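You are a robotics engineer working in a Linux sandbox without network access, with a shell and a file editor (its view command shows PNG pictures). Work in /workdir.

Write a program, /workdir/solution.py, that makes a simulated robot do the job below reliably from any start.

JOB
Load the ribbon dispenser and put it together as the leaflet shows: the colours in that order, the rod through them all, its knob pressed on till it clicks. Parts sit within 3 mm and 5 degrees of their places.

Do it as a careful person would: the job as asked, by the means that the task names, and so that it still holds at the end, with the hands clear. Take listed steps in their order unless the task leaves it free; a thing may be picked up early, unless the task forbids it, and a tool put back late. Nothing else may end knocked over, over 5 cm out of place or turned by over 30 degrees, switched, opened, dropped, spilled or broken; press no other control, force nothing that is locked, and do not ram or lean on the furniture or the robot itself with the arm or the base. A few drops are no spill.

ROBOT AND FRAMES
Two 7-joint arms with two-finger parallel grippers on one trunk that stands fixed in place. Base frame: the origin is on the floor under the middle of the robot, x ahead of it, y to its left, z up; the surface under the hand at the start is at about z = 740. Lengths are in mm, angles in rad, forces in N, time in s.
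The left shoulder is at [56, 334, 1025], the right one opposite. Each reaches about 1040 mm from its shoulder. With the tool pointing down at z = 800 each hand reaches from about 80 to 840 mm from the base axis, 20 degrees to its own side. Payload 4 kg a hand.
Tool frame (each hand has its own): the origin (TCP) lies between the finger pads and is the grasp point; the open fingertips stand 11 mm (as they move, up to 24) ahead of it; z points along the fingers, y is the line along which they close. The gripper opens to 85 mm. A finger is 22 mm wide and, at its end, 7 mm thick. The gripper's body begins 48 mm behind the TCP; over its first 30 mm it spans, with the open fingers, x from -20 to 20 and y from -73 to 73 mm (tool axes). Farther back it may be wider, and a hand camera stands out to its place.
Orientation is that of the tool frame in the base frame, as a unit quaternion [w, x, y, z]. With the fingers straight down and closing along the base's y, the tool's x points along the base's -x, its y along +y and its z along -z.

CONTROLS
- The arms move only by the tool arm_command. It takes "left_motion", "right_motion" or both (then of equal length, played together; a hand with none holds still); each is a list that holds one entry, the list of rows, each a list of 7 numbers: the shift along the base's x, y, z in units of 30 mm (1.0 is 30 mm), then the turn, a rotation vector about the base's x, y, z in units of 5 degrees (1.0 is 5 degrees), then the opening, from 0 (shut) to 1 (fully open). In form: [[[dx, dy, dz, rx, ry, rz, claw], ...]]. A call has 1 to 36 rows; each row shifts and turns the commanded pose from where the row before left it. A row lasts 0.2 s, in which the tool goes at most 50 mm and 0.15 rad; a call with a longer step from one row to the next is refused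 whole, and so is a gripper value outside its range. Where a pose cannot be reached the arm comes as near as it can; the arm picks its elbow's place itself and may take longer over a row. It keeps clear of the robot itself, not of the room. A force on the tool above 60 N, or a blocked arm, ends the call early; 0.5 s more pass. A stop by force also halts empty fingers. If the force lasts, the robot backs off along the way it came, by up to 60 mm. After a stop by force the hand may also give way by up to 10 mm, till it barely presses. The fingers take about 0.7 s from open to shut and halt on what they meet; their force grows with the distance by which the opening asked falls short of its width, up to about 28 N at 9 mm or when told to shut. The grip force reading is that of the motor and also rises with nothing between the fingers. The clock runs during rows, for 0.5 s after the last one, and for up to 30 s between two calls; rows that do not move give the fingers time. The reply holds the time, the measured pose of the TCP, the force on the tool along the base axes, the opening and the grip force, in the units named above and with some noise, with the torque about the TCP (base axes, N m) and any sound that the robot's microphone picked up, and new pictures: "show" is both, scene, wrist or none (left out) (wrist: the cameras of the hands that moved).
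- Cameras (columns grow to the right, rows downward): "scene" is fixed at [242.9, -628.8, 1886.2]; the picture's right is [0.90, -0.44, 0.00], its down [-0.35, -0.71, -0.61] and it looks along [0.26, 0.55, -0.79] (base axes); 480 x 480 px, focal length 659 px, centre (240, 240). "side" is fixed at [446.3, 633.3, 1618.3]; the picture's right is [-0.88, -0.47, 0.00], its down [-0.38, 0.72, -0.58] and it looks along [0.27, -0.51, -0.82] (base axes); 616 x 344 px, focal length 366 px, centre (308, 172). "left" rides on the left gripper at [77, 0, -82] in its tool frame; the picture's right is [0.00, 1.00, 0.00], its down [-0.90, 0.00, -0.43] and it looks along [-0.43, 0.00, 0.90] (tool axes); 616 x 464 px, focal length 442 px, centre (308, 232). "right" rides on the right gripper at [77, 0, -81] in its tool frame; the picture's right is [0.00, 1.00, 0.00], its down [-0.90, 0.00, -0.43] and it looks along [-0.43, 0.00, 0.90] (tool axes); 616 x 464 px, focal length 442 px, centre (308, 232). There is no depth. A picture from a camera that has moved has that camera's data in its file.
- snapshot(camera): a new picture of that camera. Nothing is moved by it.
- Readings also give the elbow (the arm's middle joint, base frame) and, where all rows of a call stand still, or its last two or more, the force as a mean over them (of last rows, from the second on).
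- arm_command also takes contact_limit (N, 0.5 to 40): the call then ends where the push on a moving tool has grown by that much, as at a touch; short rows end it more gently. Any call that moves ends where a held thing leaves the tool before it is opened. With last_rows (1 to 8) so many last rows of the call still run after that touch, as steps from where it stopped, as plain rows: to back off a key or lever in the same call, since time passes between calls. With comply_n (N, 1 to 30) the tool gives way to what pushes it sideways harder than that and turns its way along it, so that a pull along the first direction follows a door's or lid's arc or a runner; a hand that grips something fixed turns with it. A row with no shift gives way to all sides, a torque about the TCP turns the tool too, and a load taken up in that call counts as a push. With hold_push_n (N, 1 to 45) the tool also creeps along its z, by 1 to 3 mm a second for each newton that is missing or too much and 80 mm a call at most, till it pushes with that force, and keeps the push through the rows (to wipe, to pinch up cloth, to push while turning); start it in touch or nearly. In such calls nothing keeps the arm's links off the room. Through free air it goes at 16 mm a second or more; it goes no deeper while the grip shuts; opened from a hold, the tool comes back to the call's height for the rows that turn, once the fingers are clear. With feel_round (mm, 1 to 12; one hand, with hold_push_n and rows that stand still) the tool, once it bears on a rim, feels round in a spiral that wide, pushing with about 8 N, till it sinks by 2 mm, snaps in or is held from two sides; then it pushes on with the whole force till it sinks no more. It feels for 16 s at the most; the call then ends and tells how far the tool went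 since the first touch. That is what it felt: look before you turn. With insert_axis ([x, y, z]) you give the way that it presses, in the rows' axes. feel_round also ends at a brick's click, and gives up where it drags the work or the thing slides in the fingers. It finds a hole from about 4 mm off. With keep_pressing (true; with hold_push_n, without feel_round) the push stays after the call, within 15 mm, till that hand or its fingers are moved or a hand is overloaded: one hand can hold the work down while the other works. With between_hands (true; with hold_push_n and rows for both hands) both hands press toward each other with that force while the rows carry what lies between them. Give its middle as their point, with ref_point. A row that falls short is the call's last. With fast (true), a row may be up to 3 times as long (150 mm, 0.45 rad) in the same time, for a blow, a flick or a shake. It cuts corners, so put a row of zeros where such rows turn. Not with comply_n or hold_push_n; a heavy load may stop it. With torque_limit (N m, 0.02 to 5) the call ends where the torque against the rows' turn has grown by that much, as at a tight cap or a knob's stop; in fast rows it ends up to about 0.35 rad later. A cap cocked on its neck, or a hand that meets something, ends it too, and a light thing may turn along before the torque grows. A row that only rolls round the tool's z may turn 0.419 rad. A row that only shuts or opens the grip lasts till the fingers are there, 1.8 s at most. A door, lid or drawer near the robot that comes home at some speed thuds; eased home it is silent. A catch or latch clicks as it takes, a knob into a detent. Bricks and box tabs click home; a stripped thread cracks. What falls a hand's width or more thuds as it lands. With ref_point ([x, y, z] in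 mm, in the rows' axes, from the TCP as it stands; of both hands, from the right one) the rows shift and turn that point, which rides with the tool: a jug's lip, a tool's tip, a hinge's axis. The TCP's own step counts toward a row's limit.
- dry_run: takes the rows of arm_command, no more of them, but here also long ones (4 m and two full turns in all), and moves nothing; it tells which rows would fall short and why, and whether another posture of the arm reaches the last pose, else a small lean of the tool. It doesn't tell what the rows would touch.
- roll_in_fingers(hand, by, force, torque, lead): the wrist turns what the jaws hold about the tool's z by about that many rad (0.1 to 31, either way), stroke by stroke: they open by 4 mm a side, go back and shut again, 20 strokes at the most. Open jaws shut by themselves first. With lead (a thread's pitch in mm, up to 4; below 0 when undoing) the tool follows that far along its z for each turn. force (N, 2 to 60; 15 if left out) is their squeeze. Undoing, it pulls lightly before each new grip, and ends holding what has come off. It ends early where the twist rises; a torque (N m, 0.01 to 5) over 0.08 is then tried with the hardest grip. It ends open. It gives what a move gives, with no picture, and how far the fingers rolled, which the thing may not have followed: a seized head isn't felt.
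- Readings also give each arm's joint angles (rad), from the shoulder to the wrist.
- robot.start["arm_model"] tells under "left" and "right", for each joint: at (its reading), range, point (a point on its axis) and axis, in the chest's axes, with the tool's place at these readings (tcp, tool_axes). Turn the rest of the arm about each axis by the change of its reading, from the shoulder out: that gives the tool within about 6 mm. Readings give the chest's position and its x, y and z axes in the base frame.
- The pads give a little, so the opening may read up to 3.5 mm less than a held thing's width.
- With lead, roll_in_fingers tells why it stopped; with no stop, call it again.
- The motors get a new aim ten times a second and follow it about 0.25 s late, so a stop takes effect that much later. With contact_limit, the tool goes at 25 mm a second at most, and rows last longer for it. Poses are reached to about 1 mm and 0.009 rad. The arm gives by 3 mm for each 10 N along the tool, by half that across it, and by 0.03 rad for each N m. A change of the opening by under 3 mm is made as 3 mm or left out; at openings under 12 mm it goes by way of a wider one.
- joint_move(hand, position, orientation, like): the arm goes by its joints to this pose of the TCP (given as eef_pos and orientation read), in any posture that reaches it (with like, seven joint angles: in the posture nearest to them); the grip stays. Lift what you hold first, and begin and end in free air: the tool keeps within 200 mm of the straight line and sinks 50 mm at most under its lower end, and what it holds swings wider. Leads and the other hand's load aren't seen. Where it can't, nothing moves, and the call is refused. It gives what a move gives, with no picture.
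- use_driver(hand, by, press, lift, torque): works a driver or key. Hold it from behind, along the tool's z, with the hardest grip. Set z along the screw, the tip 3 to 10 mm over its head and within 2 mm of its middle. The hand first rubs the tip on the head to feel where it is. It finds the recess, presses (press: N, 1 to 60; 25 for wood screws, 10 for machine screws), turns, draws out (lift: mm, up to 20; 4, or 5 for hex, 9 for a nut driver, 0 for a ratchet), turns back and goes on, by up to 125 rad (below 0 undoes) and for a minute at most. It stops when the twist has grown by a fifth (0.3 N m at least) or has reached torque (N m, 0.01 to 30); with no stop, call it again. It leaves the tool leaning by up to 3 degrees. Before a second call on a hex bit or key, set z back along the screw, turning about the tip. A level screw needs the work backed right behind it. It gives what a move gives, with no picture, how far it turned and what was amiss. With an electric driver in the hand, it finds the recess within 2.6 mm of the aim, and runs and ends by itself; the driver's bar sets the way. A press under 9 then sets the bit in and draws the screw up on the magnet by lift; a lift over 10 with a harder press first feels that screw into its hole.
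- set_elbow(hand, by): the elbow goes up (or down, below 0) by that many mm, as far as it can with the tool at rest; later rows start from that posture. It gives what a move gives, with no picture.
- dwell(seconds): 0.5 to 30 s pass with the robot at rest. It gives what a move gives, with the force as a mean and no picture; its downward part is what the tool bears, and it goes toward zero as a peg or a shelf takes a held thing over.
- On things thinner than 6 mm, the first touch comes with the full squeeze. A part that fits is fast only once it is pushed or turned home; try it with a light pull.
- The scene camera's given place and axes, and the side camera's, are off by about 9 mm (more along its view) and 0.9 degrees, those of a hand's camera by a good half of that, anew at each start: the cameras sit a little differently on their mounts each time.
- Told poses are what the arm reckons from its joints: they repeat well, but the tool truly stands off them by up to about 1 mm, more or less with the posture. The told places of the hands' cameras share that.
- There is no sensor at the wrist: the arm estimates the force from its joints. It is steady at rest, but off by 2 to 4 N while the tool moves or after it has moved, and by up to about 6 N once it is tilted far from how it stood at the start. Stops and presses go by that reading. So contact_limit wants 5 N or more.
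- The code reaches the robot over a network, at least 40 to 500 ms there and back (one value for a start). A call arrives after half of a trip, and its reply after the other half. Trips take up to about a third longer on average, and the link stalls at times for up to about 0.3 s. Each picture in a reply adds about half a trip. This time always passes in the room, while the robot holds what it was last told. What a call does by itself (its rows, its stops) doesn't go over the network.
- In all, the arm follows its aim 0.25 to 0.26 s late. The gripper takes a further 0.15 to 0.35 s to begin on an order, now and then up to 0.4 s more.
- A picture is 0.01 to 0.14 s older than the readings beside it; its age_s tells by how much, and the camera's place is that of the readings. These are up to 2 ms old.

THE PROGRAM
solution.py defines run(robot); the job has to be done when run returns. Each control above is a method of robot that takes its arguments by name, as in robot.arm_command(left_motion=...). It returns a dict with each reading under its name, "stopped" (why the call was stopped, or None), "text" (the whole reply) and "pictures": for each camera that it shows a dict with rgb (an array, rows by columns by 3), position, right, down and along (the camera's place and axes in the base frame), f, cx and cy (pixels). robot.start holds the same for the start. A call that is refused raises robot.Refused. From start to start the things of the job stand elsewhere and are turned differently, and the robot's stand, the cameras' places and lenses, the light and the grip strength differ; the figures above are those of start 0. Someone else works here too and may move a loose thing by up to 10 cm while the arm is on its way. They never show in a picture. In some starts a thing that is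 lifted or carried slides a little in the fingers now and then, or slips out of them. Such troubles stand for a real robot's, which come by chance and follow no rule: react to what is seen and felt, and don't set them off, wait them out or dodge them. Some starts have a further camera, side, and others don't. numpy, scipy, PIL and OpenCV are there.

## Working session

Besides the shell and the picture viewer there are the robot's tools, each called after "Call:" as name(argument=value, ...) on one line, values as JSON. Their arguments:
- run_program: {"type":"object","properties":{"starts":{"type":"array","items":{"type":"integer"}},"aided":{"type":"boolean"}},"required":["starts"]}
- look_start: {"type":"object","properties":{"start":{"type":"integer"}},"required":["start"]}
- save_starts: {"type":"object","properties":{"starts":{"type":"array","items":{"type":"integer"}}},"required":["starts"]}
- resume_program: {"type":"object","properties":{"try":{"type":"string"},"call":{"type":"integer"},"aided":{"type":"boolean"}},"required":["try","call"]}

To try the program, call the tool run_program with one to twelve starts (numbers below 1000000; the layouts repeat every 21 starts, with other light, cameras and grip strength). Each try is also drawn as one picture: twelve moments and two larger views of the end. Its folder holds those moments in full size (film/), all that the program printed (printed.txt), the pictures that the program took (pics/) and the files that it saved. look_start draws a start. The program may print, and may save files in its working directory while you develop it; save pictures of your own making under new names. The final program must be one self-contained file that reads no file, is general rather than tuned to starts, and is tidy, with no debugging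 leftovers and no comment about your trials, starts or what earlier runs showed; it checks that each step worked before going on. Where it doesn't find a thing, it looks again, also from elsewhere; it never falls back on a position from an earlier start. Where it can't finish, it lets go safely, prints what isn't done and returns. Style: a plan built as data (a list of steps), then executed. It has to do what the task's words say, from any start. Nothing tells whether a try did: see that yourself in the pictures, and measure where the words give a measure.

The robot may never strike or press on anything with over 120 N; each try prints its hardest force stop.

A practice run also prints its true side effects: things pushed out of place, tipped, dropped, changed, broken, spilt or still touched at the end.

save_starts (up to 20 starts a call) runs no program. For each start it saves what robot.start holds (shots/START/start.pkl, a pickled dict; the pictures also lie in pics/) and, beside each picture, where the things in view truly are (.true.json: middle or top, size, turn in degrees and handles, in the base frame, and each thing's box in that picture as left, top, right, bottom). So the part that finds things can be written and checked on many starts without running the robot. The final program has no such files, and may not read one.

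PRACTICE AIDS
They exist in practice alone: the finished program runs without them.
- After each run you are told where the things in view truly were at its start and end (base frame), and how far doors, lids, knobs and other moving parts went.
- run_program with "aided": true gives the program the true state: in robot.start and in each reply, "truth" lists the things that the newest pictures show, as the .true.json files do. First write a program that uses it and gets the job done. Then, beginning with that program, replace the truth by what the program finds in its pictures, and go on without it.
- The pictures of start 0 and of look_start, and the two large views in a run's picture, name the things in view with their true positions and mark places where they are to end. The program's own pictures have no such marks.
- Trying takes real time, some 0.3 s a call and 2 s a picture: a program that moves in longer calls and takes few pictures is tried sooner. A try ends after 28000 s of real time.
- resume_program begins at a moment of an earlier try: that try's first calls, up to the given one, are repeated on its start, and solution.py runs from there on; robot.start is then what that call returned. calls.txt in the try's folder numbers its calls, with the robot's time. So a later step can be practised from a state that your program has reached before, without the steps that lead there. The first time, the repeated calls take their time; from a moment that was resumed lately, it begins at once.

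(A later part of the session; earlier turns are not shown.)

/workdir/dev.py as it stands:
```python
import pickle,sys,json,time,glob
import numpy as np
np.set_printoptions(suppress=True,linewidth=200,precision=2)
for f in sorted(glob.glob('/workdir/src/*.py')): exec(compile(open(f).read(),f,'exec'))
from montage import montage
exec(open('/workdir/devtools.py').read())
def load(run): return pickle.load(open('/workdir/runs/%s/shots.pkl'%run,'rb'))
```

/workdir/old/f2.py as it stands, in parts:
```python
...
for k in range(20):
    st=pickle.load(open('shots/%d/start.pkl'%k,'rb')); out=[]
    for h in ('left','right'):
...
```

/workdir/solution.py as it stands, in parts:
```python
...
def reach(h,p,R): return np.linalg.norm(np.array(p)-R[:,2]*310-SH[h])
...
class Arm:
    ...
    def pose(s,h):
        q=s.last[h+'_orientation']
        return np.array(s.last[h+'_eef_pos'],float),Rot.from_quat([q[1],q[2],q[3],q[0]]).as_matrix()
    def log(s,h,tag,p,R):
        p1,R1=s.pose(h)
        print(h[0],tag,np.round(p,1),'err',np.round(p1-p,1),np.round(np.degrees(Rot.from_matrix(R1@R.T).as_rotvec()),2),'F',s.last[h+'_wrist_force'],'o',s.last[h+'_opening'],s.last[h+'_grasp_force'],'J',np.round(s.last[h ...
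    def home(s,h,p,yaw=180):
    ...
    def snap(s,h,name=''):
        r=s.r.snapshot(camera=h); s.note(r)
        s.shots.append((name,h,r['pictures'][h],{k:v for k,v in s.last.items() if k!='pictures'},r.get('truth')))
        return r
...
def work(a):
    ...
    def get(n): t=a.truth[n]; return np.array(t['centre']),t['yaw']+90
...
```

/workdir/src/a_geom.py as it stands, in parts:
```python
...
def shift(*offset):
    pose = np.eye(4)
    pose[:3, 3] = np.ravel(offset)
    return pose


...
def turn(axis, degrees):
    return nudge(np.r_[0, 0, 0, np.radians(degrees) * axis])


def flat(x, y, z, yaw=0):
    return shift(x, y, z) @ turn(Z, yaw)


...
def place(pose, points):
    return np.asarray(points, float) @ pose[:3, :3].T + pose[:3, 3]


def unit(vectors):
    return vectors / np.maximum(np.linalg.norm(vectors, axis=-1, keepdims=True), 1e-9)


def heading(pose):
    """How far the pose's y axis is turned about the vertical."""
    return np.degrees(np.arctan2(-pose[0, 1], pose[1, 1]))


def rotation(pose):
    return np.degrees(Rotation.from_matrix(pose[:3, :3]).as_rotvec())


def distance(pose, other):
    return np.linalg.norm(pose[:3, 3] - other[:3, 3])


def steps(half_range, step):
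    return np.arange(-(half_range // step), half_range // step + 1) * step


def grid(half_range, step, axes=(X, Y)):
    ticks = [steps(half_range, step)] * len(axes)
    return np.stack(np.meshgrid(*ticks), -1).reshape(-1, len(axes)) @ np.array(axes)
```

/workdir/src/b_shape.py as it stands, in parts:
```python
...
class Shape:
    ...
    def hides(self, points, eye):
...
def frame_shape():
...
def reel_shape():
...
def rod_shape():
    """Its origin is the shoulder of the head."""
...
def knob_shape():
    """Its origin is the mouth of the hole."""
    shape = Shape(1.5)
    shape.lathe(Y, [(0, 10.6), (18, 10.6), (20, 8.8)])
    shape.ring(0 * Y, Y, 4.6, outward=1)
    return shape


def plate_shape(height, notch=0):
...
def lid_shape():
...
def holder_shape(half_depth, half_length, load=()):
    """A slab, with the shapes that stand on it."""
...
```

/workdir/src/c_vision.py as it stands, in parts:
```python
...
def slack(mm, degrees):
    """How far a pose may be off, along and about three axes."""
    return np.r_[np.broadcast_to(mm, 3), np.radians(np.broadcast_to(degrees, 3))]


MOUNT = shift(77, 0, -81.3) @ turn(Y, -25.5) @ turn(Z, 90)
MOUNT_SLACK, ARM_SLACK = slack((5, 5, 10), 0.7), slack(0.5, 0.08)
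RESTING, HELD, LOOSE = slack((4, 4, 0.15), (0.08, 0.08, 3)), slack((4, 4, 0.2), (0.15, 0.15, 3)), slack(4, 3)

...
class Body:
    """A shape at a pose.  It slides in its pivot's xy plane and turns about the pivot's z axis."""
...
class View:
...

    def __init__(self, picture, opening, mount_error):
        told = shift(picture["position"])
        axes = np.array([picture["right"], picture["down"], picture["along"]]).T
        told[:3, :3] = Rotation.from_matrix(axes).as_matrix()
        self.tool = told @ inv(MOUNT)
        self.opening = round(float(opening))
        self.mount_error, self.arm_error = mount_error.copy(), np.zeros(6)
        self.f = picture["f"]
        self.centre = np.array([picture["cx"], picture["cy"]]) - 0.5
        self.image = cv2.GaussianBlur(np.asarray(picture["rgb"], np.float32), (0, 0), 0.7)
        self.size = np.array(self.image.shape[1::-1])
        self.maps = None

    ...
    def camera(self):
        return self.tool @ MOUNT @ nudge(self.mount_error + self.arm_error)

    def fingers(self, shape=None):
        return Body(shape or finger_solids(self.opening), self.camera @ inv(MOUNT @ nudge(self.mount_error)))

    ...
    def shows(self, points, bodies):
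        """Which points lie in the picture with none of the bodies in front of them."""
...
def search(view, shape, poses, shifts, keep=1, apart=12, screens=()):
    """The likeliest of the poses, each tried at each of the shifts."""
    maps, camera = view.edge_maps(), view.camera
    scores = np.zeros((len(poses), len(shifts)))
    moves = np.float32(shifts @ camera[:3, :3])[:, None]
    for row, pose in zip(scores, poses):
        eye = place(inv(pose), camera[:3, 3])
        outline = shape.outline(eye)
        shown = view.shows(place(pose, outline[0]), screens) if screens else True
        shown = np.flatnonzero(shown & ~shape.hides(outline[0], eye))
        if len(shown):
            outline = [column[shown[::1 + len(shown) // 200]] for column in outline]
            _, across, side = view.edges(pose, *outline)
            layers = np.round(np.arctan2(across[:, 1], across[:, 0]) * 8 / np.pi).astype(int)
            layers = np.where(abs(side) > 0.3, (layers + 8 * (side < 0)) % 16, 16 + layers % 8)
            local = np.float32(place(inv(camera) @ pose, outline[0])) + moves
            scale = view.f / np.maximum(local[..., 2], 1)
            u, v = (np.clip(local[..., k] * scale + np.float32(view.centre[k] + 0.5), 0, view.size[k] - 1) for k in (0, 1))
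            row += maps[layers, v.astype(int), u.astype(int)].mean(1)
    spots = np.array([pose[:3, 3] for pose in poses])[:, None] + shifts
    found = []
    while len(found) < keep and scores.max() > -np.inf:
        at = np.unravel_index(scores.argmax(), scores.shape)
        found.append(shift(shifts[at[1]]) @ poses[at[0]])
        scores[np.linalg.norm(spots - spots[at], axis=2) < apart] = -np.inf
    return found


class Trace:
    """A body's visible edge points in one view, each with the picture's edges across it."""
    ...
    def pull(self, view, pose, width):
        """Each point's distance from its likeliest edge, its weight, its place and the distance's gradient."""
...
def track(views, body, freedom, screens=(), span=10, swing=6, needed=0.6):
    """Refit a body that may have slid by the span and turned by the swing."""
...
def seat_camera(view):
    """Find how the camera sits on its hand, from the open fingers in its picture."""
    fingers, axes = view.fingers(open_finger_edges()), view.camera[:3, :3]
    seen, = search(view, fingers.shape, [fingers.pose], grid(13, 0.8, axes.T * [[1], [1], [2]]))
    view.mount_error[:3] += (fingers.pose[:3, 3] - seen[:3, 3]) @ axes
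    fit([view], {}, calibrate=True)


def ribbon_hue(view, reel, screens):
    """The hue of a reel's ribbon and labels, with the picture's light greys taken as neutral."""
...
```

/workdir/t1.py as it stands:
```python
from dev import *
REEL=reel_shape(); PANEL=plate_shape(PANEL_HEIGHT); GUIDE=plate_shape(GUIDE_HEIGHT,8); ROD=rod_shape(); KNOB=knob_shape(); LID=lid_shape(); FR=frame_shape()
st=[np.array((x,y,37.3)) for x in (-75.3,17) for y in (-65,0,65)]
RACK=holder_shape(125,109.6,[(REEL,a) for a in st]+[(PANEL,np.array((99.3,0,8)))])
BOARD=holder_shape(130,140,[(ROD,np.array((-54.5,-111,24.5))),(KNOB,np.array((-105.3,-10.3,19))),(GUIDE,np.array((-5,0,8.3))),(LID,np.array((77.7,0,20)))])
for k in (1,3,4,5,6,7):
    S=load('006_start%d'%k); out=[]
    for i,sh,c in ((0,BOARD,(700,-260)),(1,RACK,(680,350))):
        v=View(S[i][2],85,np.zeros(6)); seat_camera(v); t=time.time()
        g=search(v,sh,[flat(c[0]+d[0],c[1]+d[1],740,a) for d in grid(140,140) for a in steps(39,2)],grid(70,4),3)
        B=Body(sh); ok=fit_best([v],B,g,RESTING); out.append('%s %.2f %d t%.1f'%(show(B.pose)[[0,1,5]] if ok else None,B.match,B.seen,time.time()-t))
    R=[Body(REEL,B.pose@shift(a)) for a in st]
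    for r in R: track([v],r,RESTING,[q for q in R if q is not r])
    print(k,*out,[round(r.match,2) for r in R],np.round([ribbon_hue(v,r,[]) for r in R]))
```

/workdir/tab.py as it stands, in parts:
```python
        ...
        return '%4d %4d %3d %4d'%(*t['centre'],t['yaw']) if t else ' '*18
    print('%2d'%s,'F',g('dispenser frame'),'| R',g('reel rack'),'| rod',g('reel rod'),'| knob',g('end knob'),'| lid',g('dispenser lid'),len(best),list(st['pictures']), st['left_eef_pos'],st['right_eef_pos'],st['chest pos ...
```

```bash
cd /workdir; python - <<'E'
import pickle,numpy as np
print({tuple(np.round(pickle.load(open('shots/%d/start.pkl'%k,'rb'))['chest position'])) for k in range(20)})
s=open('src/c_vision.py').read()
s=s.replace("""        outline = shape.outline(eye)
        shown = view.shows(place(pose, outline[0]), screens) if screens else True
        shown = np.flatnonzero(shown & ~shape.hides(outline[0], eye))
        if len(shown):
            outline = [column[shown[::1 + len(shown) // 200]] for column in outline]
""","""        outline = [column[::1 + len(column) // 500] for column in shape.outline(eye)]
        shown = ~shape.hides(outline[0], eye) & (view.shows(place(pose, outline[0]), screens) if screens else True)
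        if shown.any():
            outline = [column[shown] for column in outline]
""")
s=s.replace("""RESTING, HELD, LOOSE = slack((4, 4, 0.15), (0.08, 0.08, 3)), slack((4, 4, 0.2), (0.15, 0.15, 3)), slack(4, 3)""",
"""RESTING, HELD, LOOSE = slack((4, 4, 0.3), (0.04, 0.04, 3)), slack((4, 4, 0.1), (0.03, 0.03, 3)), slack(4, 2)""")
open('src/c_vision.py','w').write(s)
E
cat > src/d_hand.py <<'E'
# ---------------------------------------------------------------- the hands

UPRIGHT = np.diag([1.0, -1, -1, 1])         # fingers straight down, camera on the far side
PADS = shift(0, 0, 12) @ turn(X, 90)        # what is held can slide and turn only in this plane
UPPER_ARM, FOREARM, WRIST, REACH = 420.8, 314.4, 310, 712
CLEAR = TABLE + 130                         # an empty hand at this height passes over the work


class Trouble(Exception):
    """A step did not go as meant."""


def aim(point, yaw=0, lean=0, depth=0, aside=0):
    """The tool's pose with the point at (aside, 0, depth) in its own axes; a lean raises the camera."""
    return shift(point) @ turn(Z, yaw) @ turn(Y, -lean) @ UPRIGHT @ shift(-aside, 0, -depth)


def raised(pose, height):
    return shift(0, 0, max(0, height - pose[2, 3])) @ pose


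class Hand:
    def __init__(self, robot, name):
        self.robot, self.name, self.reply = robot, name, robot.start
        self.side = 1 if name == "left" else -1
        self.shoulder = np.add(robot.start["chest position"], (60, 330 * self.side, 0))
        self.rest = aim((430, 350 * self.side, 1020))
        self.claw = 85
        self.bias = np.zeros(3)             # from the arm's own reading to the place that its camera is told
        self.mount_error = np.zeros(6)
        self.load = self.hold = None        # the part in the fingers, and its pose in the tool's axes

    def read(self, what):
        return np.asarray(self.reply[f"{self.name}_{what}"], float)

    @property
    def tool(self):
        pose = shift(self.read("eef_pos") + self.bias)
        pose[:3, :3] = Rotation.from_quat(np.roll(self.read("orientation"), -1)).as_matrix()
        return pose

    def to_wrist(self, pose):
        return place(pose, -WRIST * Z) - self.shoulder

    def reaches(self, pose):
        return 220 < np.linalg.norm(self.to_wrist(pose)) < REACH and abs(heading(pose @ UPRIGHT)) < 140

    def unwind(self):
        """Go to the rest pose, elbow up and the wrist's roll in the middle of its range."""
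        x, y, z = wrist = self.to_wrist(self.rest)
        span, bearing = np.linalg.norm(wrist), np.arctan2(y, x)
        elbow = np.pi - np.arccos((UPPER_ARM ** 2 + FOREARM ** 2 - span ** 2) / (2 * UPPER_ARM * FOREARM))
        lift = np.arccos(z / span) - np.arccos((UPPER_ARM ** 2 + span ** 2 - FOREARM ** 2) / (2 * UPPER_ARM * span))
        like = np.array([-self.side * bearing, lift, 0, elbow, 0, np.pi - lift - elbow, self.side * bearing])
        quaternion = np.roll(Rotation.from_matrix(self.rest[:3, :3]).as_quat(), 1)
        self.reply = self.robot.joint_move(hand=self.name, position=self.rest[:3, 3].tolist(),
                                           orientation=quaternion.tolist(), like=like.tolist())

    def path(self, start, goal, pace):
        """Poses on the straight way, which never rolls the wrist through its stop or leaves the arm's reach."""
        first, last = (heading(pose @ UPRIGHT) for pose in (start, goal))
        upright = turn(Z, -first) @ shift(-start[:3, 3]) @ start
        tilt = rotation(turn(Z, -last) @ goal @ inv(upright))
        count = int(max(distance(start, goal) / pace, (np.linalg.norm(tilt) + abs(last - first)) / (pace / 6))) + 1
        for share in np.arange(1, count) / count:
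            spot = (1 - share) * start[:3, 3] + share * goal[:3, 3]
            pose = flat(*spot, first + share * (last - first)) @ turn(tilt, share) @ upright
            wrist = self.to_wrist(pose)
            yield shift(unit(wrist * [1, 1, 0]) * min(0, REACH + 10 - np.linalg.norm(wrist))) @ pose
        yield goal

    def move(self, *goals, opening=None, pace=42, pause=0, **options):
        """Go through the goals, the pace being mm a row.  Tells whether a touch ended the way early."""
        self.claw = self.claw if opening is None else opening
        poses = [self.tool]
        for goal in goals:
            poses += self.path(poses[-1], goal, pace)
        rows = [np.r_[(b - a)[:3, 3] / 30, rotation(b @ inv(a)) / 5, self.claw / 85].tolist()
                for a, b in pairwise(poses + poses[-1:] * pause)]
        for first in range(0, len(rows), 36):
            motion = {f"{self.name}_motion": [rows[first:first + 36]]}
            self.reply = self.robot.arm_command(**motion, show="none", **options)
            if self.reply["stopped"]:
                break
        if self.load:
            self.load.pose = self.tool @ self.hold
            if self.read("opening") < self.load.width - 3:
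                raise Trouble(f"the {self.forget_load().name} slipped out of the fingers")
        if not options and distance(self.tool, poses[-1]) > 8:
            raise Trouble(f"the {self.name} arm was held up: {self.reply['stopped'] or 'out of reach'}")
        return bool(self.reply["stopped"])

    def settle(self, goal, within=0.3):
        for _ in range(4):
            if distance(self.tool, goal) < within and np.linalg.norm(rotation(goal @ inv(self.tool))) < within / 2:
                break
            self.move(goal)

    def travel(self, goal, height=CLEAR, **options):
        """Go up to the height, across, and down to the goal."""
        height = min(height, max(self.tool[2, 3], goal[2, 3])) if distance(self.tool, goal) < 15 else height
        self.move(raised(self.tool, height), raised(goal, height), goal, **options)

    def grip(self, opening):
        self.move(opening=opening, pause=1)

    def take(self, part):
        """Shut the fingers on a part and make sure that they have it."""
        self.grip(0)
        if abs(self.read("opening") - part.width) > 2.5:
            self.grip(part.opening)
            raise Trouble(f"the fingers missed the {part.name}")
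        self.load = part
        self.note_hold(self.tool)

    def note_hold(self, tool):
        self.hold = inv(tool) @ self.load.pose
        self.load.pivot = inv(self.hold) @ PADS

    def forget_load(self):
        part, self.load = self.load, None
        part.pivot = inv(part.pose) @ shift(part.pose[:3, 3])
        return part

    def release(self):
        self.grip(self.forget_load().opening)

    def view(self):
        picture = self.robot.snapshot(camera=self.name)["pictures"][self.name]
        view = View(picture, self.read("opening"), self.mount_error)
        self.bias = view.tool[:3, 3] - self.read("eef_pos")
        return view

    def look_at(self, point, span, yaw=0, lean=25):
        """A view of the point from the span away; the hand leans out as far as its reach calls for."""
        aside, _, depth = place(MOUNT, (0, -0.08 * span, span))
        poses = [aim(point, yaw, more, depth, aside) for more in range(lean, 70, 4)]
        self.travel(raised(next(filter(self.reaches, poses), poses[-1]), CLEAR), opening=85)
        return self.view()


E
cat > src/e_parts.py <<'E'
# ---------------------------------------------------------------- the parts

HUES = {"red": 4, "orange": 33, "yellow": 50, "green": 112, "blue": 220, "purple": 280}  # the leaflet's order, from the left
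STANDS = [np.array((x, y, 37.3)) for x in (-75.3, 17) for y in (-65, 0, 65)]             # the reels' places on their rack
SPINS = [turn(Y, -angle) for angle in range(0, 40, 4)]                                   # about a round part's axis


@dataclass(eq=False)
class Part(Body):
    name: str = ""
    home: np.ndarray = None                         # its place on its holder
    seat: np.ndarray = None                         # its place in the frame
    rests: list = field(default_factory=list)       # the ways it can lie on a flat top
    grips: list = field(default_factory=list)       # poses of the tool in its axes, the best first
    width: float = 0                                # between the pads
    opening: float = 0                              # on the way to it
    round: bool = False                             # turning it about its y axis changes nothing
    hue: float = None
    seated: bool = False


def make_reel(colour, pocket):
    return Part(reel_shape(), name=f"{colour} reel", hue=HUES[colour], seat=shift(0, PITCH * (2.5 - pocket), AXLE + 1),
                rests=[shift(0, 0, REEL_RADIUS), shift(0, 0, 9.2) @ turn(X, 90)], round=True,
                grips=[aim((0, 0, 0), 90, 0, 8)], width=57.4, opening=70)


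def make_parts():
    lying = shift(0, 0, 2) @ turn(Y, 90)
    parts = [
        Part(frame_shape(), name="frame", rests=[SAME], width=14.4, opening=25,
             grips=[aim((0, 0, 15 + 8 * np.sin(np.radians(lean))), 0, lean, 24) for lean in range(4, 40, 4)]),
        *[make_reel(colour, pocket) for pocket, colour in enumerate(HUES)],
        Part(rod_shape(), name="rod", home=np.array((-54.5, -111, 24.5)), seat=shift(0, -HALF_LENGTH, AXLE),
             rests=[shift(0, 0, 11) @ turn(X, -1.5)], round=True,
             grips=[aim((0, -10, 0), -90, -35, 16, -4)], width=21.6, opening=38),
        Part(knob_shape(), name="knob", home=np.array((-105.3, -10.3, 19)), seat=shift(0, HALF_LENGTH + 1, AXLE),
             rests=[shift(0, 0, 11), turn(X, 90), shift(0, 0, 20) @ turn(X, -90)], round=True,
             grips=[aim((0, 10, 0), yaw, 0, 18) for yaw in (90, -90)], width=21.6, opening=36),
        Part(plate_shape(GUIDE_HEIGHT, 8), name="guide", home=np.array((-5, 0, 8.3)), seat=shift(-GROOVE, 0, FLOOR),
             rests=[SAME, lying], grips=[aim((0, -68, GUIDE_HEIGHT - 14), -90, 0, 25)], width=4, opening=20),
        Part(plate_shape(PANEL_HEIGHT), name="panel", home=np.array((99.3, 0, 8)), seat=shift(GROOVE, 0, FLOOR),
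             rests=[SAME, lying], grips=[aim((0, 68, PANEL_HEIGHT - 17), 90, 0, 25)], width=4, opening=20),
        Part(lid_shape(), name="lid", home=np.array((77.7, 0, 20)), seat=shift(0, 0, WALL_TOP), rests=[SAME],
             grips=[aim((0, 0, 22.5), 0, lean, 12) for lean in range(8, 44, 4)], width=21.6, opening=40),
    ]
    return {part.name: part for part in parts}


E
cat > src/f_job.py <<'E'
# ---------------------------------------------------------------- the job

STATIONS = [np.array((x, y)) for x in (650, 420) for y in (-480, -260, 50, 350, 560)]   # between them they show the table
HOVER = 70


class Job:
    def __init__(self, robot):
        self.left, self.right = self.hands = Hand(robot, "left"), Hand(robot, "right")
        self.parts = parts = make_parts()
        self.frame = parts["frame"]
        self.reels = [part for part in parts.values() if part.hue is not None]
        self.on_board = [parts[name] for name in ("rod", "knob", "guide", "lid")]
        panel = parts["panel"]
        rack_load = [(self.reels[0].shape, stand) for stand in STANDS] + [(panel.shape, panel.home)]
        self.rack = Part(holder_shape(125, 109.6, rack_load), name="rack", rests=[SAME], width=27, opening=42,
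                         grips=[aim((STANDS[1][0], 0, HOLDER_TOP + 2), 0, 0, 23.5)])
        self.board = Part(holder_shape(130, 140, [(part.shape, part.home) for part in self.on_board]),
                          name="board", rests=[SAME])
        self.bench = None

    # ---- looking

    def screens(self, *but):
        """The parts that may stand in the way of a look at these."""
        for part in self.parts.values():
            if part.seated and part not in but:
                part.pose = self.frame.pose @ part.seat
        return [part for part in self.parts.values() if part not in but and part.pose is not None
                and any(distance(part.pose, other.pose) < 300 for other in but)]

    def use(self, hand):
        """Give one hand the room to work."""
        for other in self.hands:
            if other is not hand and distance(other.tool, other.rest) > 20:
                other.travel(other.rest)
        return hand

    def hand_near(self, spot):
        return self.use(self.left if spot[1] > 0 else self.right)

    def find(self, part, start, yaws, freedom):
        """Search for a thing, first around the start and then all over the table."""
        for spot in [start, *sorted(STATIONS, key=lambda station: np.linalg.norm(station - start))]:
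            view = self.hand_near(spot).look_at((*spot, TABLE), 420)
            poses = [flat(*spot, TABLE) @ flat(*tile, yaw) @ rest for tile, yaw, rest in product(grid(140, 140), yaws, part.rests)]
            if fit_best([view], part, search(view, part.shape, poses, grid(70, 4), 4), freedom, needed=0.55):
                return view
        raise Trouble(f"the {part.name} is nowhere to be seen")

    def see_frame(self, view):
        frame = self.frame
        frame.pose = flat(*frame.pose[:2, 3], TABLE, heading(frame.pose))
        return track([view], frame, RESTING, self.screens(frame))

    def see_load(self, hand, view):
        part = hand.load
        part.pose = view.tool @ hand.hold
        if not track([view], part, HELD, self.screens(part), needed=0.45):
            raise Trouble(f"the {part.name} is not in the fingers as it should be")
        hand.note_hold(view.tool)

    def watch(self, hand):
        """Refit the frame and the part that is held near it."""
        view = hand.view()
        self.see_load(hand, view)
        if not self.see_frame(view):
            raise Trouble("the frame is not where it was")

    def check(self, part, view):
        """Make sure that the part sits in its place in the frame."""
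        part.seated = False
        if not self.see_frame(view):
            raise Trouble("the frame is not where it was")
        part.pose, part.pivot = self.frame.pose @ part.seat, SAME
        found = track([view], part, LOOSE, self.screens(part), span=4, swing=2, needed=0.5)
        error = inv(self.frame.pose @ part.seat) @ part.pose
        turned = rotation(error) * [1, not part.round, 1]
        if not found or np.linalg.norm(error[:3, 3]) > 2.6 or np.linalg.norm(turned) > 4:
            raise Trouble(f"the {part.name} does not sit in its place")
        part.seated = True

    # ---- handling

    def choose_grip(self, part, hands, grips):
        """The best hand, pose of the part and pose of the tool that are within reach."""
        spins = SPINS if part.round else [SAME]
        for spin, grip, hand in product(spins, grips, hands):
            tool = part.pose @ spin @ grip
            if hand.reaches(tool) and hand.reaches(shift(HOVER * Z) @ tool):
                return hand, spin, grip
        raise Trouble(f"the {part.name} is out of reach")

    def pick(self, part, hands, grips=None):
        """Look at the part from just above, grip it and give the hand that has it."""
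        for hand in hands:
            if hand.load is part:
                return hand
        part.seated = False
        hand, spin, grip = self.choose_grip(part, hands, grips or part.grips)
        self.use(hand).travel(shift(HOVER * Z) @ part.pose @ spin @ grip, opening=part.opening)
        if not track([hand.view()], part, RESTING, self.screens(part)):
            raise Trouble(f"the {part.name} is not where it was")
        goal = part.pose @ spin @ grip
        near = shift(35 * unit(Z - goal[:3, 1] * goal[2, 1])) @ goal
        hand.move(near)
        hand.settle(near, 0.5)
        if hand.move(goal, pace=8, contact_limit=8):
            raise Trouble(f"the fingers ran into something at the {part.name}")
        part.pose = part.pose @ spin
        hand.take(part)
        return hand

    def carry(self, hand, goal, height):
        """Bring the held part to the goal, lifted so that its origin passes at the height."""
        back, pose = inv(hand.hold), hand.load.pose
        hand.move(raised(pose, height) @ back, pace=15)
        hand.move(raised(goal, height) @ back, goal @ back, pace=30)

    def line_up(self, hand, goal, within=0.4):
        """Hold the part at a pose in the frame, going by the camera."""
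        for _ in range(5):
            self.watch(hand)
            wanted = self.frame.pose @ goal
            if distance(hand.load.pose, wanted) < within and np.linalg.norm(rotation(inv(wanted) @ hand.load.pose)) < within:
                return
            hand.move(wanted @ inv(hand.hold))
            hand.settle(wanted @ inv(hand.hold))

    def put(self, hand, goal, pace=4):
        """Move the held part to the goal, or till it touches; gives what is left of the way."""
        hand.move(goal @ inv(hand.hold), pace=pace, contact_limit=7)
        return distance(hand.load.pose, goal)

    def leave(self, hand):
        hand.release()
        hand.move(shift(HOVER * Z) @ hand.tool)

    # ---- the steps

    def ready_hand(self, hand):
        hand.unwind()
        view = hand.look_at((450, 200 * hand.side, TABLE), 420)
        seat_camera(view)
        hand.mount_error = view.mount_error
        hand.travel(hand.rest)

    def survey(self):
        yaws = steps(42, 2)
        self.find(self.board, np.array((680, -270)), yaws, RESTING)
        self.board.shape = holder_shape(130, 140)
        view = self.find(self.rack, np.array((670, 350)), yaws, RESTING)
        self.rack.shape = holder_shape(125, 109.6)
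        for part in [*self.on_board, self.parts["panel"]]:
            part.pose = (self.board if part in self.on_board else self.rack).pose @ shift(part.home)
        reels = [Body(self.reels[0].shape, self.rack.pose @ shift(stand)) for stand in STANDS]
        hues = np.nan_to_num([ribbon_hue(view, reel, reels) for reel in reels], nan=170)
        gaps = abs((hues - np.array([[reel.hue] for reel in self.reels]) + 180) % 360 - 180)
        for reel, stand in zip(self.reels, linear_sum_assignment(gaps ** 2)[1]):
            reel.pose = reels[stand].pose
        self.find(self.frame, np.array((680, 50)), steps(60, 2), RESTING)
        rack_corners = place(self.rack.pose, [(125 * side, -110, 0) for side in SIDES])
        self.bench = flat(min(500, self.board.pose[0, 3] - 210), min(0, rack_corners[:, 1].min() - 145), TABLE)

    def fetch_frame(self):
        hand = self.pick(self.frame, self.hands)
        self.carry(hand, shift(8 * Z) @ self.bench, TABLE + 30)
        self.put(hand, shift(-3 * Z) @ self.bench)
        self.leave(hand)
        self.use(self.left)
        if not self.see_frame(self.left.look_at(place(self.bench, 40 * Z), 260)) or distance(self.frame.pose, self.bench) > 10:
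            raise Trouble("the frame is not on the mat")

    def load_reel(self, reel):
        hand = self.pick(reel, [self.left])
        above = shift(52 * Z) @ reel.seat
        self.carry(hand, self.frame.pose @ above, TABLE + PEG_TOP + REEL_RADIUS + 8)
        self.line_up(hand, above)
        hand.move(self.frame.pose @ shift(22 * Z) @ reel.seat @ inv(hand.hold), pace=10)
        hand.settle(self.frame.pose @ shift(22 * Z) @ reel.seat @ inv(hand.hold))
        if self.put(hand, self.frame.pose @ shift(Z) @ reel.seat) > 3:
            hand.move(shift(30 * Z) @ hand.tool)
            raise Trouble(f"the {reel.name} caught on the way down")
        self.leave(hand)
        self.check(reel, hand.view())

    def thread_rod(self):
        rod = self.parts["rod"]
        hand = self.pick(rod, [self.right])
        out = 252
        start = self.frame.pose @ shift(-out * Y) @ rod.seat
        self.carry(hand, shift(rod.pose[0, 3] - start[0, 3], 0, 8) @ start, TABLE + 48)
        self.carry(hand, start, TABLE + 48)
        self.line_up(hand, shift(-out * Y) @ rod.seat)
        for out in (215, 150, 90, 35, 0):
            before = self.frame.pose
            left = self.put(hand, before @ shift(-out * Y) @ rod.seat, pace=5)
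            self.watch(hand)
            if left > 3 or distance(before, self.frame.pose) > 3:
                raise Trouble("the rod caught on its way through")
        self.leave(hand)
        self.check(rod, hand.look_at(place(self.frame.pose, (0, 0, AXLE)), 300))

    def finish(self):
        for hand in self.hands:
            hand.travel(hand.rest)


E
cat > src/g_plan.py <<'E'
# ---------------------------------------------------------------- the plan

def make_plan(job):
    """What to do, in order: a name, the method that does and checks it, and its arguments."""
    return [
        ("ready the right hand", job.ready_hand, job.right),
        ("ready the left hand", job.ready_hand, job.left),
        ("find the parts", job.survey),
        ("stand the frame on the mat", job.fetch_frame),
        *[(f"load the {reel.name}", job.load_reel, reel) for reel in job.reels],
        ("thread the rod", job.thread_rod),
        ("take the hands clear", job.finish),
    ]


def run(robot):
    job = Job(robot)
    for name, action, *arguments in make_plan(job):
        action(*arguments)
E
cat > devhook.py <<'E'


# ================= development hook (not part of the final program)
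import time as _t, pickle as _p, traceback as _tb, zlib as _z, base64 as _b
np.set_printoptions(suppress=True,linewidth=220,precision=2)
_LOG=[]; _N=dict(calls=0,pics=0,clock=0); _PICS=[]
def log(*a): _LOG.append(' '.join(str(x) for x in a))
class _Rec:
    def __init__(s,r): s.r=r; s.start=r.start; s.Refused=r.Refused
    def __getattr__(s,n):
        f=getattr(s.r,n)
        def call(**k):
            r=f(**k); _N['calls']+=1
            if n=='snapshot':
                _N['pics']+=1
                if r.get('truth'): _N['truth']=r['truth']
                return r
            _N['clock']=r.get('clock',0)
            extra=[l for l in r['text'].split('\n') if not l.startswith(('left_','right_','chest','clock')) and l.strip()]
            for h in ('left','right'):
                if h+'_motion' in k or k.get('hand')==h:
                    rows=np.array(k[h+'_motion'][0]) if h+'_motion' in k else np.zeros((0,7))
                    log('    c%d t%.0f %s n%d d%s r%s'%(_N['calls'],_N['clock'],h[0],len(rows),(rows[:,:3].sum(0)*30).round(1),(rows[:,3:6].sum(0)*5).round(1)),'@',r[h+'_eef_pos'],'F',r[h+'_wrist_force'],'T',r[h+'_torque'],'o',r[h+'_opening'],{a:b for a,b in k.items() if not a.endswith('motion') and a not in ('show','like','orientation','position','hand')} or '',[e[:150] for e in extra] or '')
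            return r
        return call
_fit_best=fit_best
def fit_best(views,body,guesses,freedom,screens=(),needed=0.6):
    old=body.pose; ok=_fit_best(views,body,guesses,freedom,screens,needed)
    d=inv(old)@body.pose if old is not None and body.pose is not None else SAME
    log('  fit p%d'%_N['pics'],getattr(body,'name','?'),'OK' if ok else 'FAIL','m%.2f n%d'%(body.match,body.seen),show(body.pose) if body.pose is not None else None,'moved',show(d))
    for v in views:
        if body.pose is not None: v.drawn=[b for b in getattr(v,'drawn',[]) if b[0] is not body]+[(body,body.pose,[Body(s.shape,s.pose) for s in screens])]
    return ok
_view=Hand.view; _last=[]
def _flush():
    for n,v,rec in _last:
        im=v.raw[...,::-1].copy()
        for b,pose,scr in getattr(v,'drawn',[]):
            t=Trace(v,Body(b.shape,pose),[Body(b.shape,pose),*scr,v.fingers()],3)
            if len(t.points):
                gap,w,_,_=t.pull(v,pose,0.8)
                for p,g,ww in zip(t.start.round().astype(int),gap,w): im[p[1],p[0]]=(255,255,0) if abs(g)<1.2 and ww>0 else (255,0,255)
        cv2.imwrite('f%03d.jpg'%n,im,[cv2.IMWRITE_JPEG_QUALITY,95])
        _PICS.append((n,rec,v.opening,v.mount_error,[(getattr(b,'name','?'),pose) for b,pose,_ in getattr(v,'drawn',[])]))
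    _last.clear()
_View=View
class View(_View):
    def __init__(s,picture,*a): _View.__init__(s,picture,*a); s.raw=np.asarray(picture['rgb']); s.rec={k:x for k,x in picture.items() if k!='rgb'}
def _v(self):
    _flush(); v=_view(self); _last.append((_N['pics'],v,v.rec)); return v
Hand.view=_v
def _state(job):
    parts={n:{k:v for k,v in p.__dict__.items() if k in ('pose','pivot','seated')} for n,p in {**job.parts,'rack':job.rack,'board':job.board}.items()}
    hands=[({k:v for k,v in h.__dict__.items() if k in ('claw','bias','mount_error','hold')},h.load and h.load.name) for h in job.hands]
    return dict(parts=parts,hands=hands,job={k:v for k,v in job.__dict__.items() if isinstance(v,(np.ndarray,float,int))})
def _restore(job,st):
    allp={**job.parts,'rack':job.rack,'board':job.board}
    for n,d in st['parts'].items(): allp[n].__dict__.update(d)
    for h,(d,l) in zip(job.hands,st['hands']): h.__dict__.update(d); h.load=allp[l] if l else None
    job.__dict__.update(st['job']); job.rack.shape=holder_shape(125,109.6); job.board.shape=holder_shape(130,140)
_make_plan=make_plan; _STATES={}; RESUME=None; STOP=None
def make_plan(job):
    plan=_make_plan(job)
    if RESUME:
        name,calls,st=_p.loads(_z.decompress(_b.b64decode(RESUME))); _restore(job,st); _N['calls']=calls
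        plan=plan[[s[0] for s in plan].index(name):]
    if STOP: plan=plan[:[STOP in s[0] for s in plan].index(True)+1]
    def wrap(name,f):
        def g(*a):
            log('== %s (call %d, t%.0f)'%(name,_N['calls'],_N['clock'])); _STATES.setdefault(name,(name,_N['calls'],_state(job)))
            try: return f(*a)
            except Trouble as e:
                log('!! TROUBLE',e); print('[p%d c%d] %s: %s'%(_N['pics'],_N['calls'],name,e)); raise
        return g
    return [(s[0],wrap(s[0],s[1]),*s[2:]) for s in plan]
_run=run
def run(robot):
    t=_t.time()
    try: _run(_Rec(robot))
    except Exception as e: log(_tb.format_exc()); print('EXC',repr(e)[:200])
    finally:
        _flush(); open('log.txt','w').write('\n'.join(_LOG)); _p.dump(dict(states=_STATES,pics=_PICS),open('dev.pkl','wb'))
        print('calls %d pics %d clock %.0f real %.0f'%(_N['calls'],_N['pics'],_N['clock'],_t.time()-t))
def show(pose): return np.r_[pose[:3,3],rotation(pose)]
E
cat > build.py <<'E'
"""build.py [final] | [dev] [resume RUN STEP] [stop STEP]"""
import sys,glob,pickle,zlib,base64
a=sys.argv[1:]
s=''.join(open(f).read() for f in sorted(glob.glob('/workdir/src/*.py')))
if 'final' not in a:
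    s+=open('/workdir/devhook.py').read()
    if 'resume' in a:
        run,step=a[a.index('resume')+1:][:2]
        st=[v for k,v in pickle.load(open('/workdir/runs/%s/dev.pkl'%run,'rb'))['states'].items() if step in k][0]
        s+='RESUME=%r\n'%base64.b64encode(zlib.compress(pickle.dumps(st))).decode(); print('resume',run,'call',st[1],st[0])
    if 'stop' in a: s+='STOP=%r\n'%a[a.index('stop')+1]
    if 'extra' in a: s+=open('/workdir/'+a[a.index('extra')+1]).read()
compile(s,'solution.py','exec'); open('/workdir/solution.py','w').write(s); print(len(s.split('\n')),'lines')
E
python build.py; python t1.py | cut -c1-120
```

```text
{(np.float64(-0.0), np.float64(0.0), np.float64(1024.0)), (np.float64(0.0), np.float64(0.0), np.float64(1025.0))}
1045 lines
1 [ 711.4  -324.72   -0.09] 0.90 1277 t4.8 [702.54 303.84 -10.04] 0.84 2687 t5.4 [np.float64(0.82), np.float64(0.98), np
3 [ 759.98 -173.65   -0.  ] 0.90 1226 t4.6 [738.91 444.4   11.19] 0.85 2431 t5.2 [np.float64(0.9), np.float64(0.83), np.
4 [ 764.61 -180.62    1.96] 0.90 1209 t4.5 [725.1  468.36  -5.  ] 0.80 2480 t5.3 [np.float64(0.8), np.float64(0.82), np.
5 [ 764.07 -282.66    1.35] 0.90 1192 t4.3 [729.48 357.42  -6.09] 0.86 2490 t5.0 [np.float64(0.89), np.float64(0.85), np
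6 [ 714.55 -355.4    -1.36] 0.87 1280 t4.4 [674.97 226.72  -2.14] 0.87 2719 t4.5 [np.float64(0.88), np.float64(0.92), np
7 [ 711.9  -190.44   -1.34] 0.82 1497 t4.1 [678.57 454.62  17.37] 0.84 2596 t5.0 [np.float64(0.79), np.float64(0.86), np
```

Call:
run_program(starts=[1])

```text
start 1: the program ran to its end; ended at 361 s after 300 calls; force stops 0; side effects: ribbon purple is still touched; picture: runs/007_start1/film.png
truly, at the start (base frame, mm): dispenser frame middle [695.0, -12.0, 782.0], turned -124.0 degrees; ribbon reel middle [717.0, 301.0, 777.0], turned 170.0 degrees; ribbon reel middle [615.0, 253.0, 777.0], turned 170.0 degrees; ribbon reel middle [706.0, 237.0, 777.0], turned 170.0 degrees; ribbon reel middle [638.0, 381.0, 777.0], turned 170.0 degrees; ribbon reel middle [729.0, 365.0, 777.0], turned 170.0 degrees; ribbon reel middle [627.0, 317.0, 777.0], turned 170.0 degrees; back panel middle [799.0, 286.0, 781.0], turned -100.0 degrees; notched guide middle [705.0, -325.0, 766.0], turned -90.0 degrees; reel rod middle [656.0, -325.0, 764.0], turned 0.0 degrees; dispenser lid middle [788.0, -325.0, 773.0], turned -90.0 degrees; end knob middle [605.0, -325.0, 759.0], turned 180.0 degrees; rod board middle [710.0, -325.0, 752.0], turned -90.0 degrees; reel rack middle [700.0, 304.0, 752.0], turned -100.0 degrees
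truly, at the end (base frame, mm): dispenser frame middle [500.0, -1.0, 782.0], turned -90.0 degrees; ribbon reel middle [501.0, 84.0, 781.0], turned 179.0 degrees; ribbon reel middle [500.0, 49.0, 781.0], turned 179.0 degrees; ribbon reel middle [500.0, 16.0, 781.0], turned 180.0 degrees; ribbon reel middle [500.0, -19.0, 781.0], turned 180.0 degrees; ribbon reel middle [500.0, -52.0, 781.0], turned 0.0 degrees; ribbon reel middle [499.0, -87.0, 827.0], turned -23.0 degrees; back panel middle [799.0, 286.0, 781.0], turned -100.0 degrees; notched guide middle [705.0, -325.0, 766.0], turned -90.0 degrees; reel rod middle [656.0, -325.0, 764.0], turned 0.0 degrees; dispenser lid middle [788.0, -325.0, 773.0], turned -90.0 degrees; end knob middle [605.0, -325.0, 759.0], turned 180.0 degrees; rod board middle [710.0, -325.0, 752.0], turned -90.0 degrees; reel rack middle [701.0, 304.0, 752.0], turned -100.0 degrees
[p45 c300] load the purple reel: the purple reel caught on the way down
EXC Trouble('the purple reel caught on the way down')
calls 300 pics 45 clock 360 real 421
```

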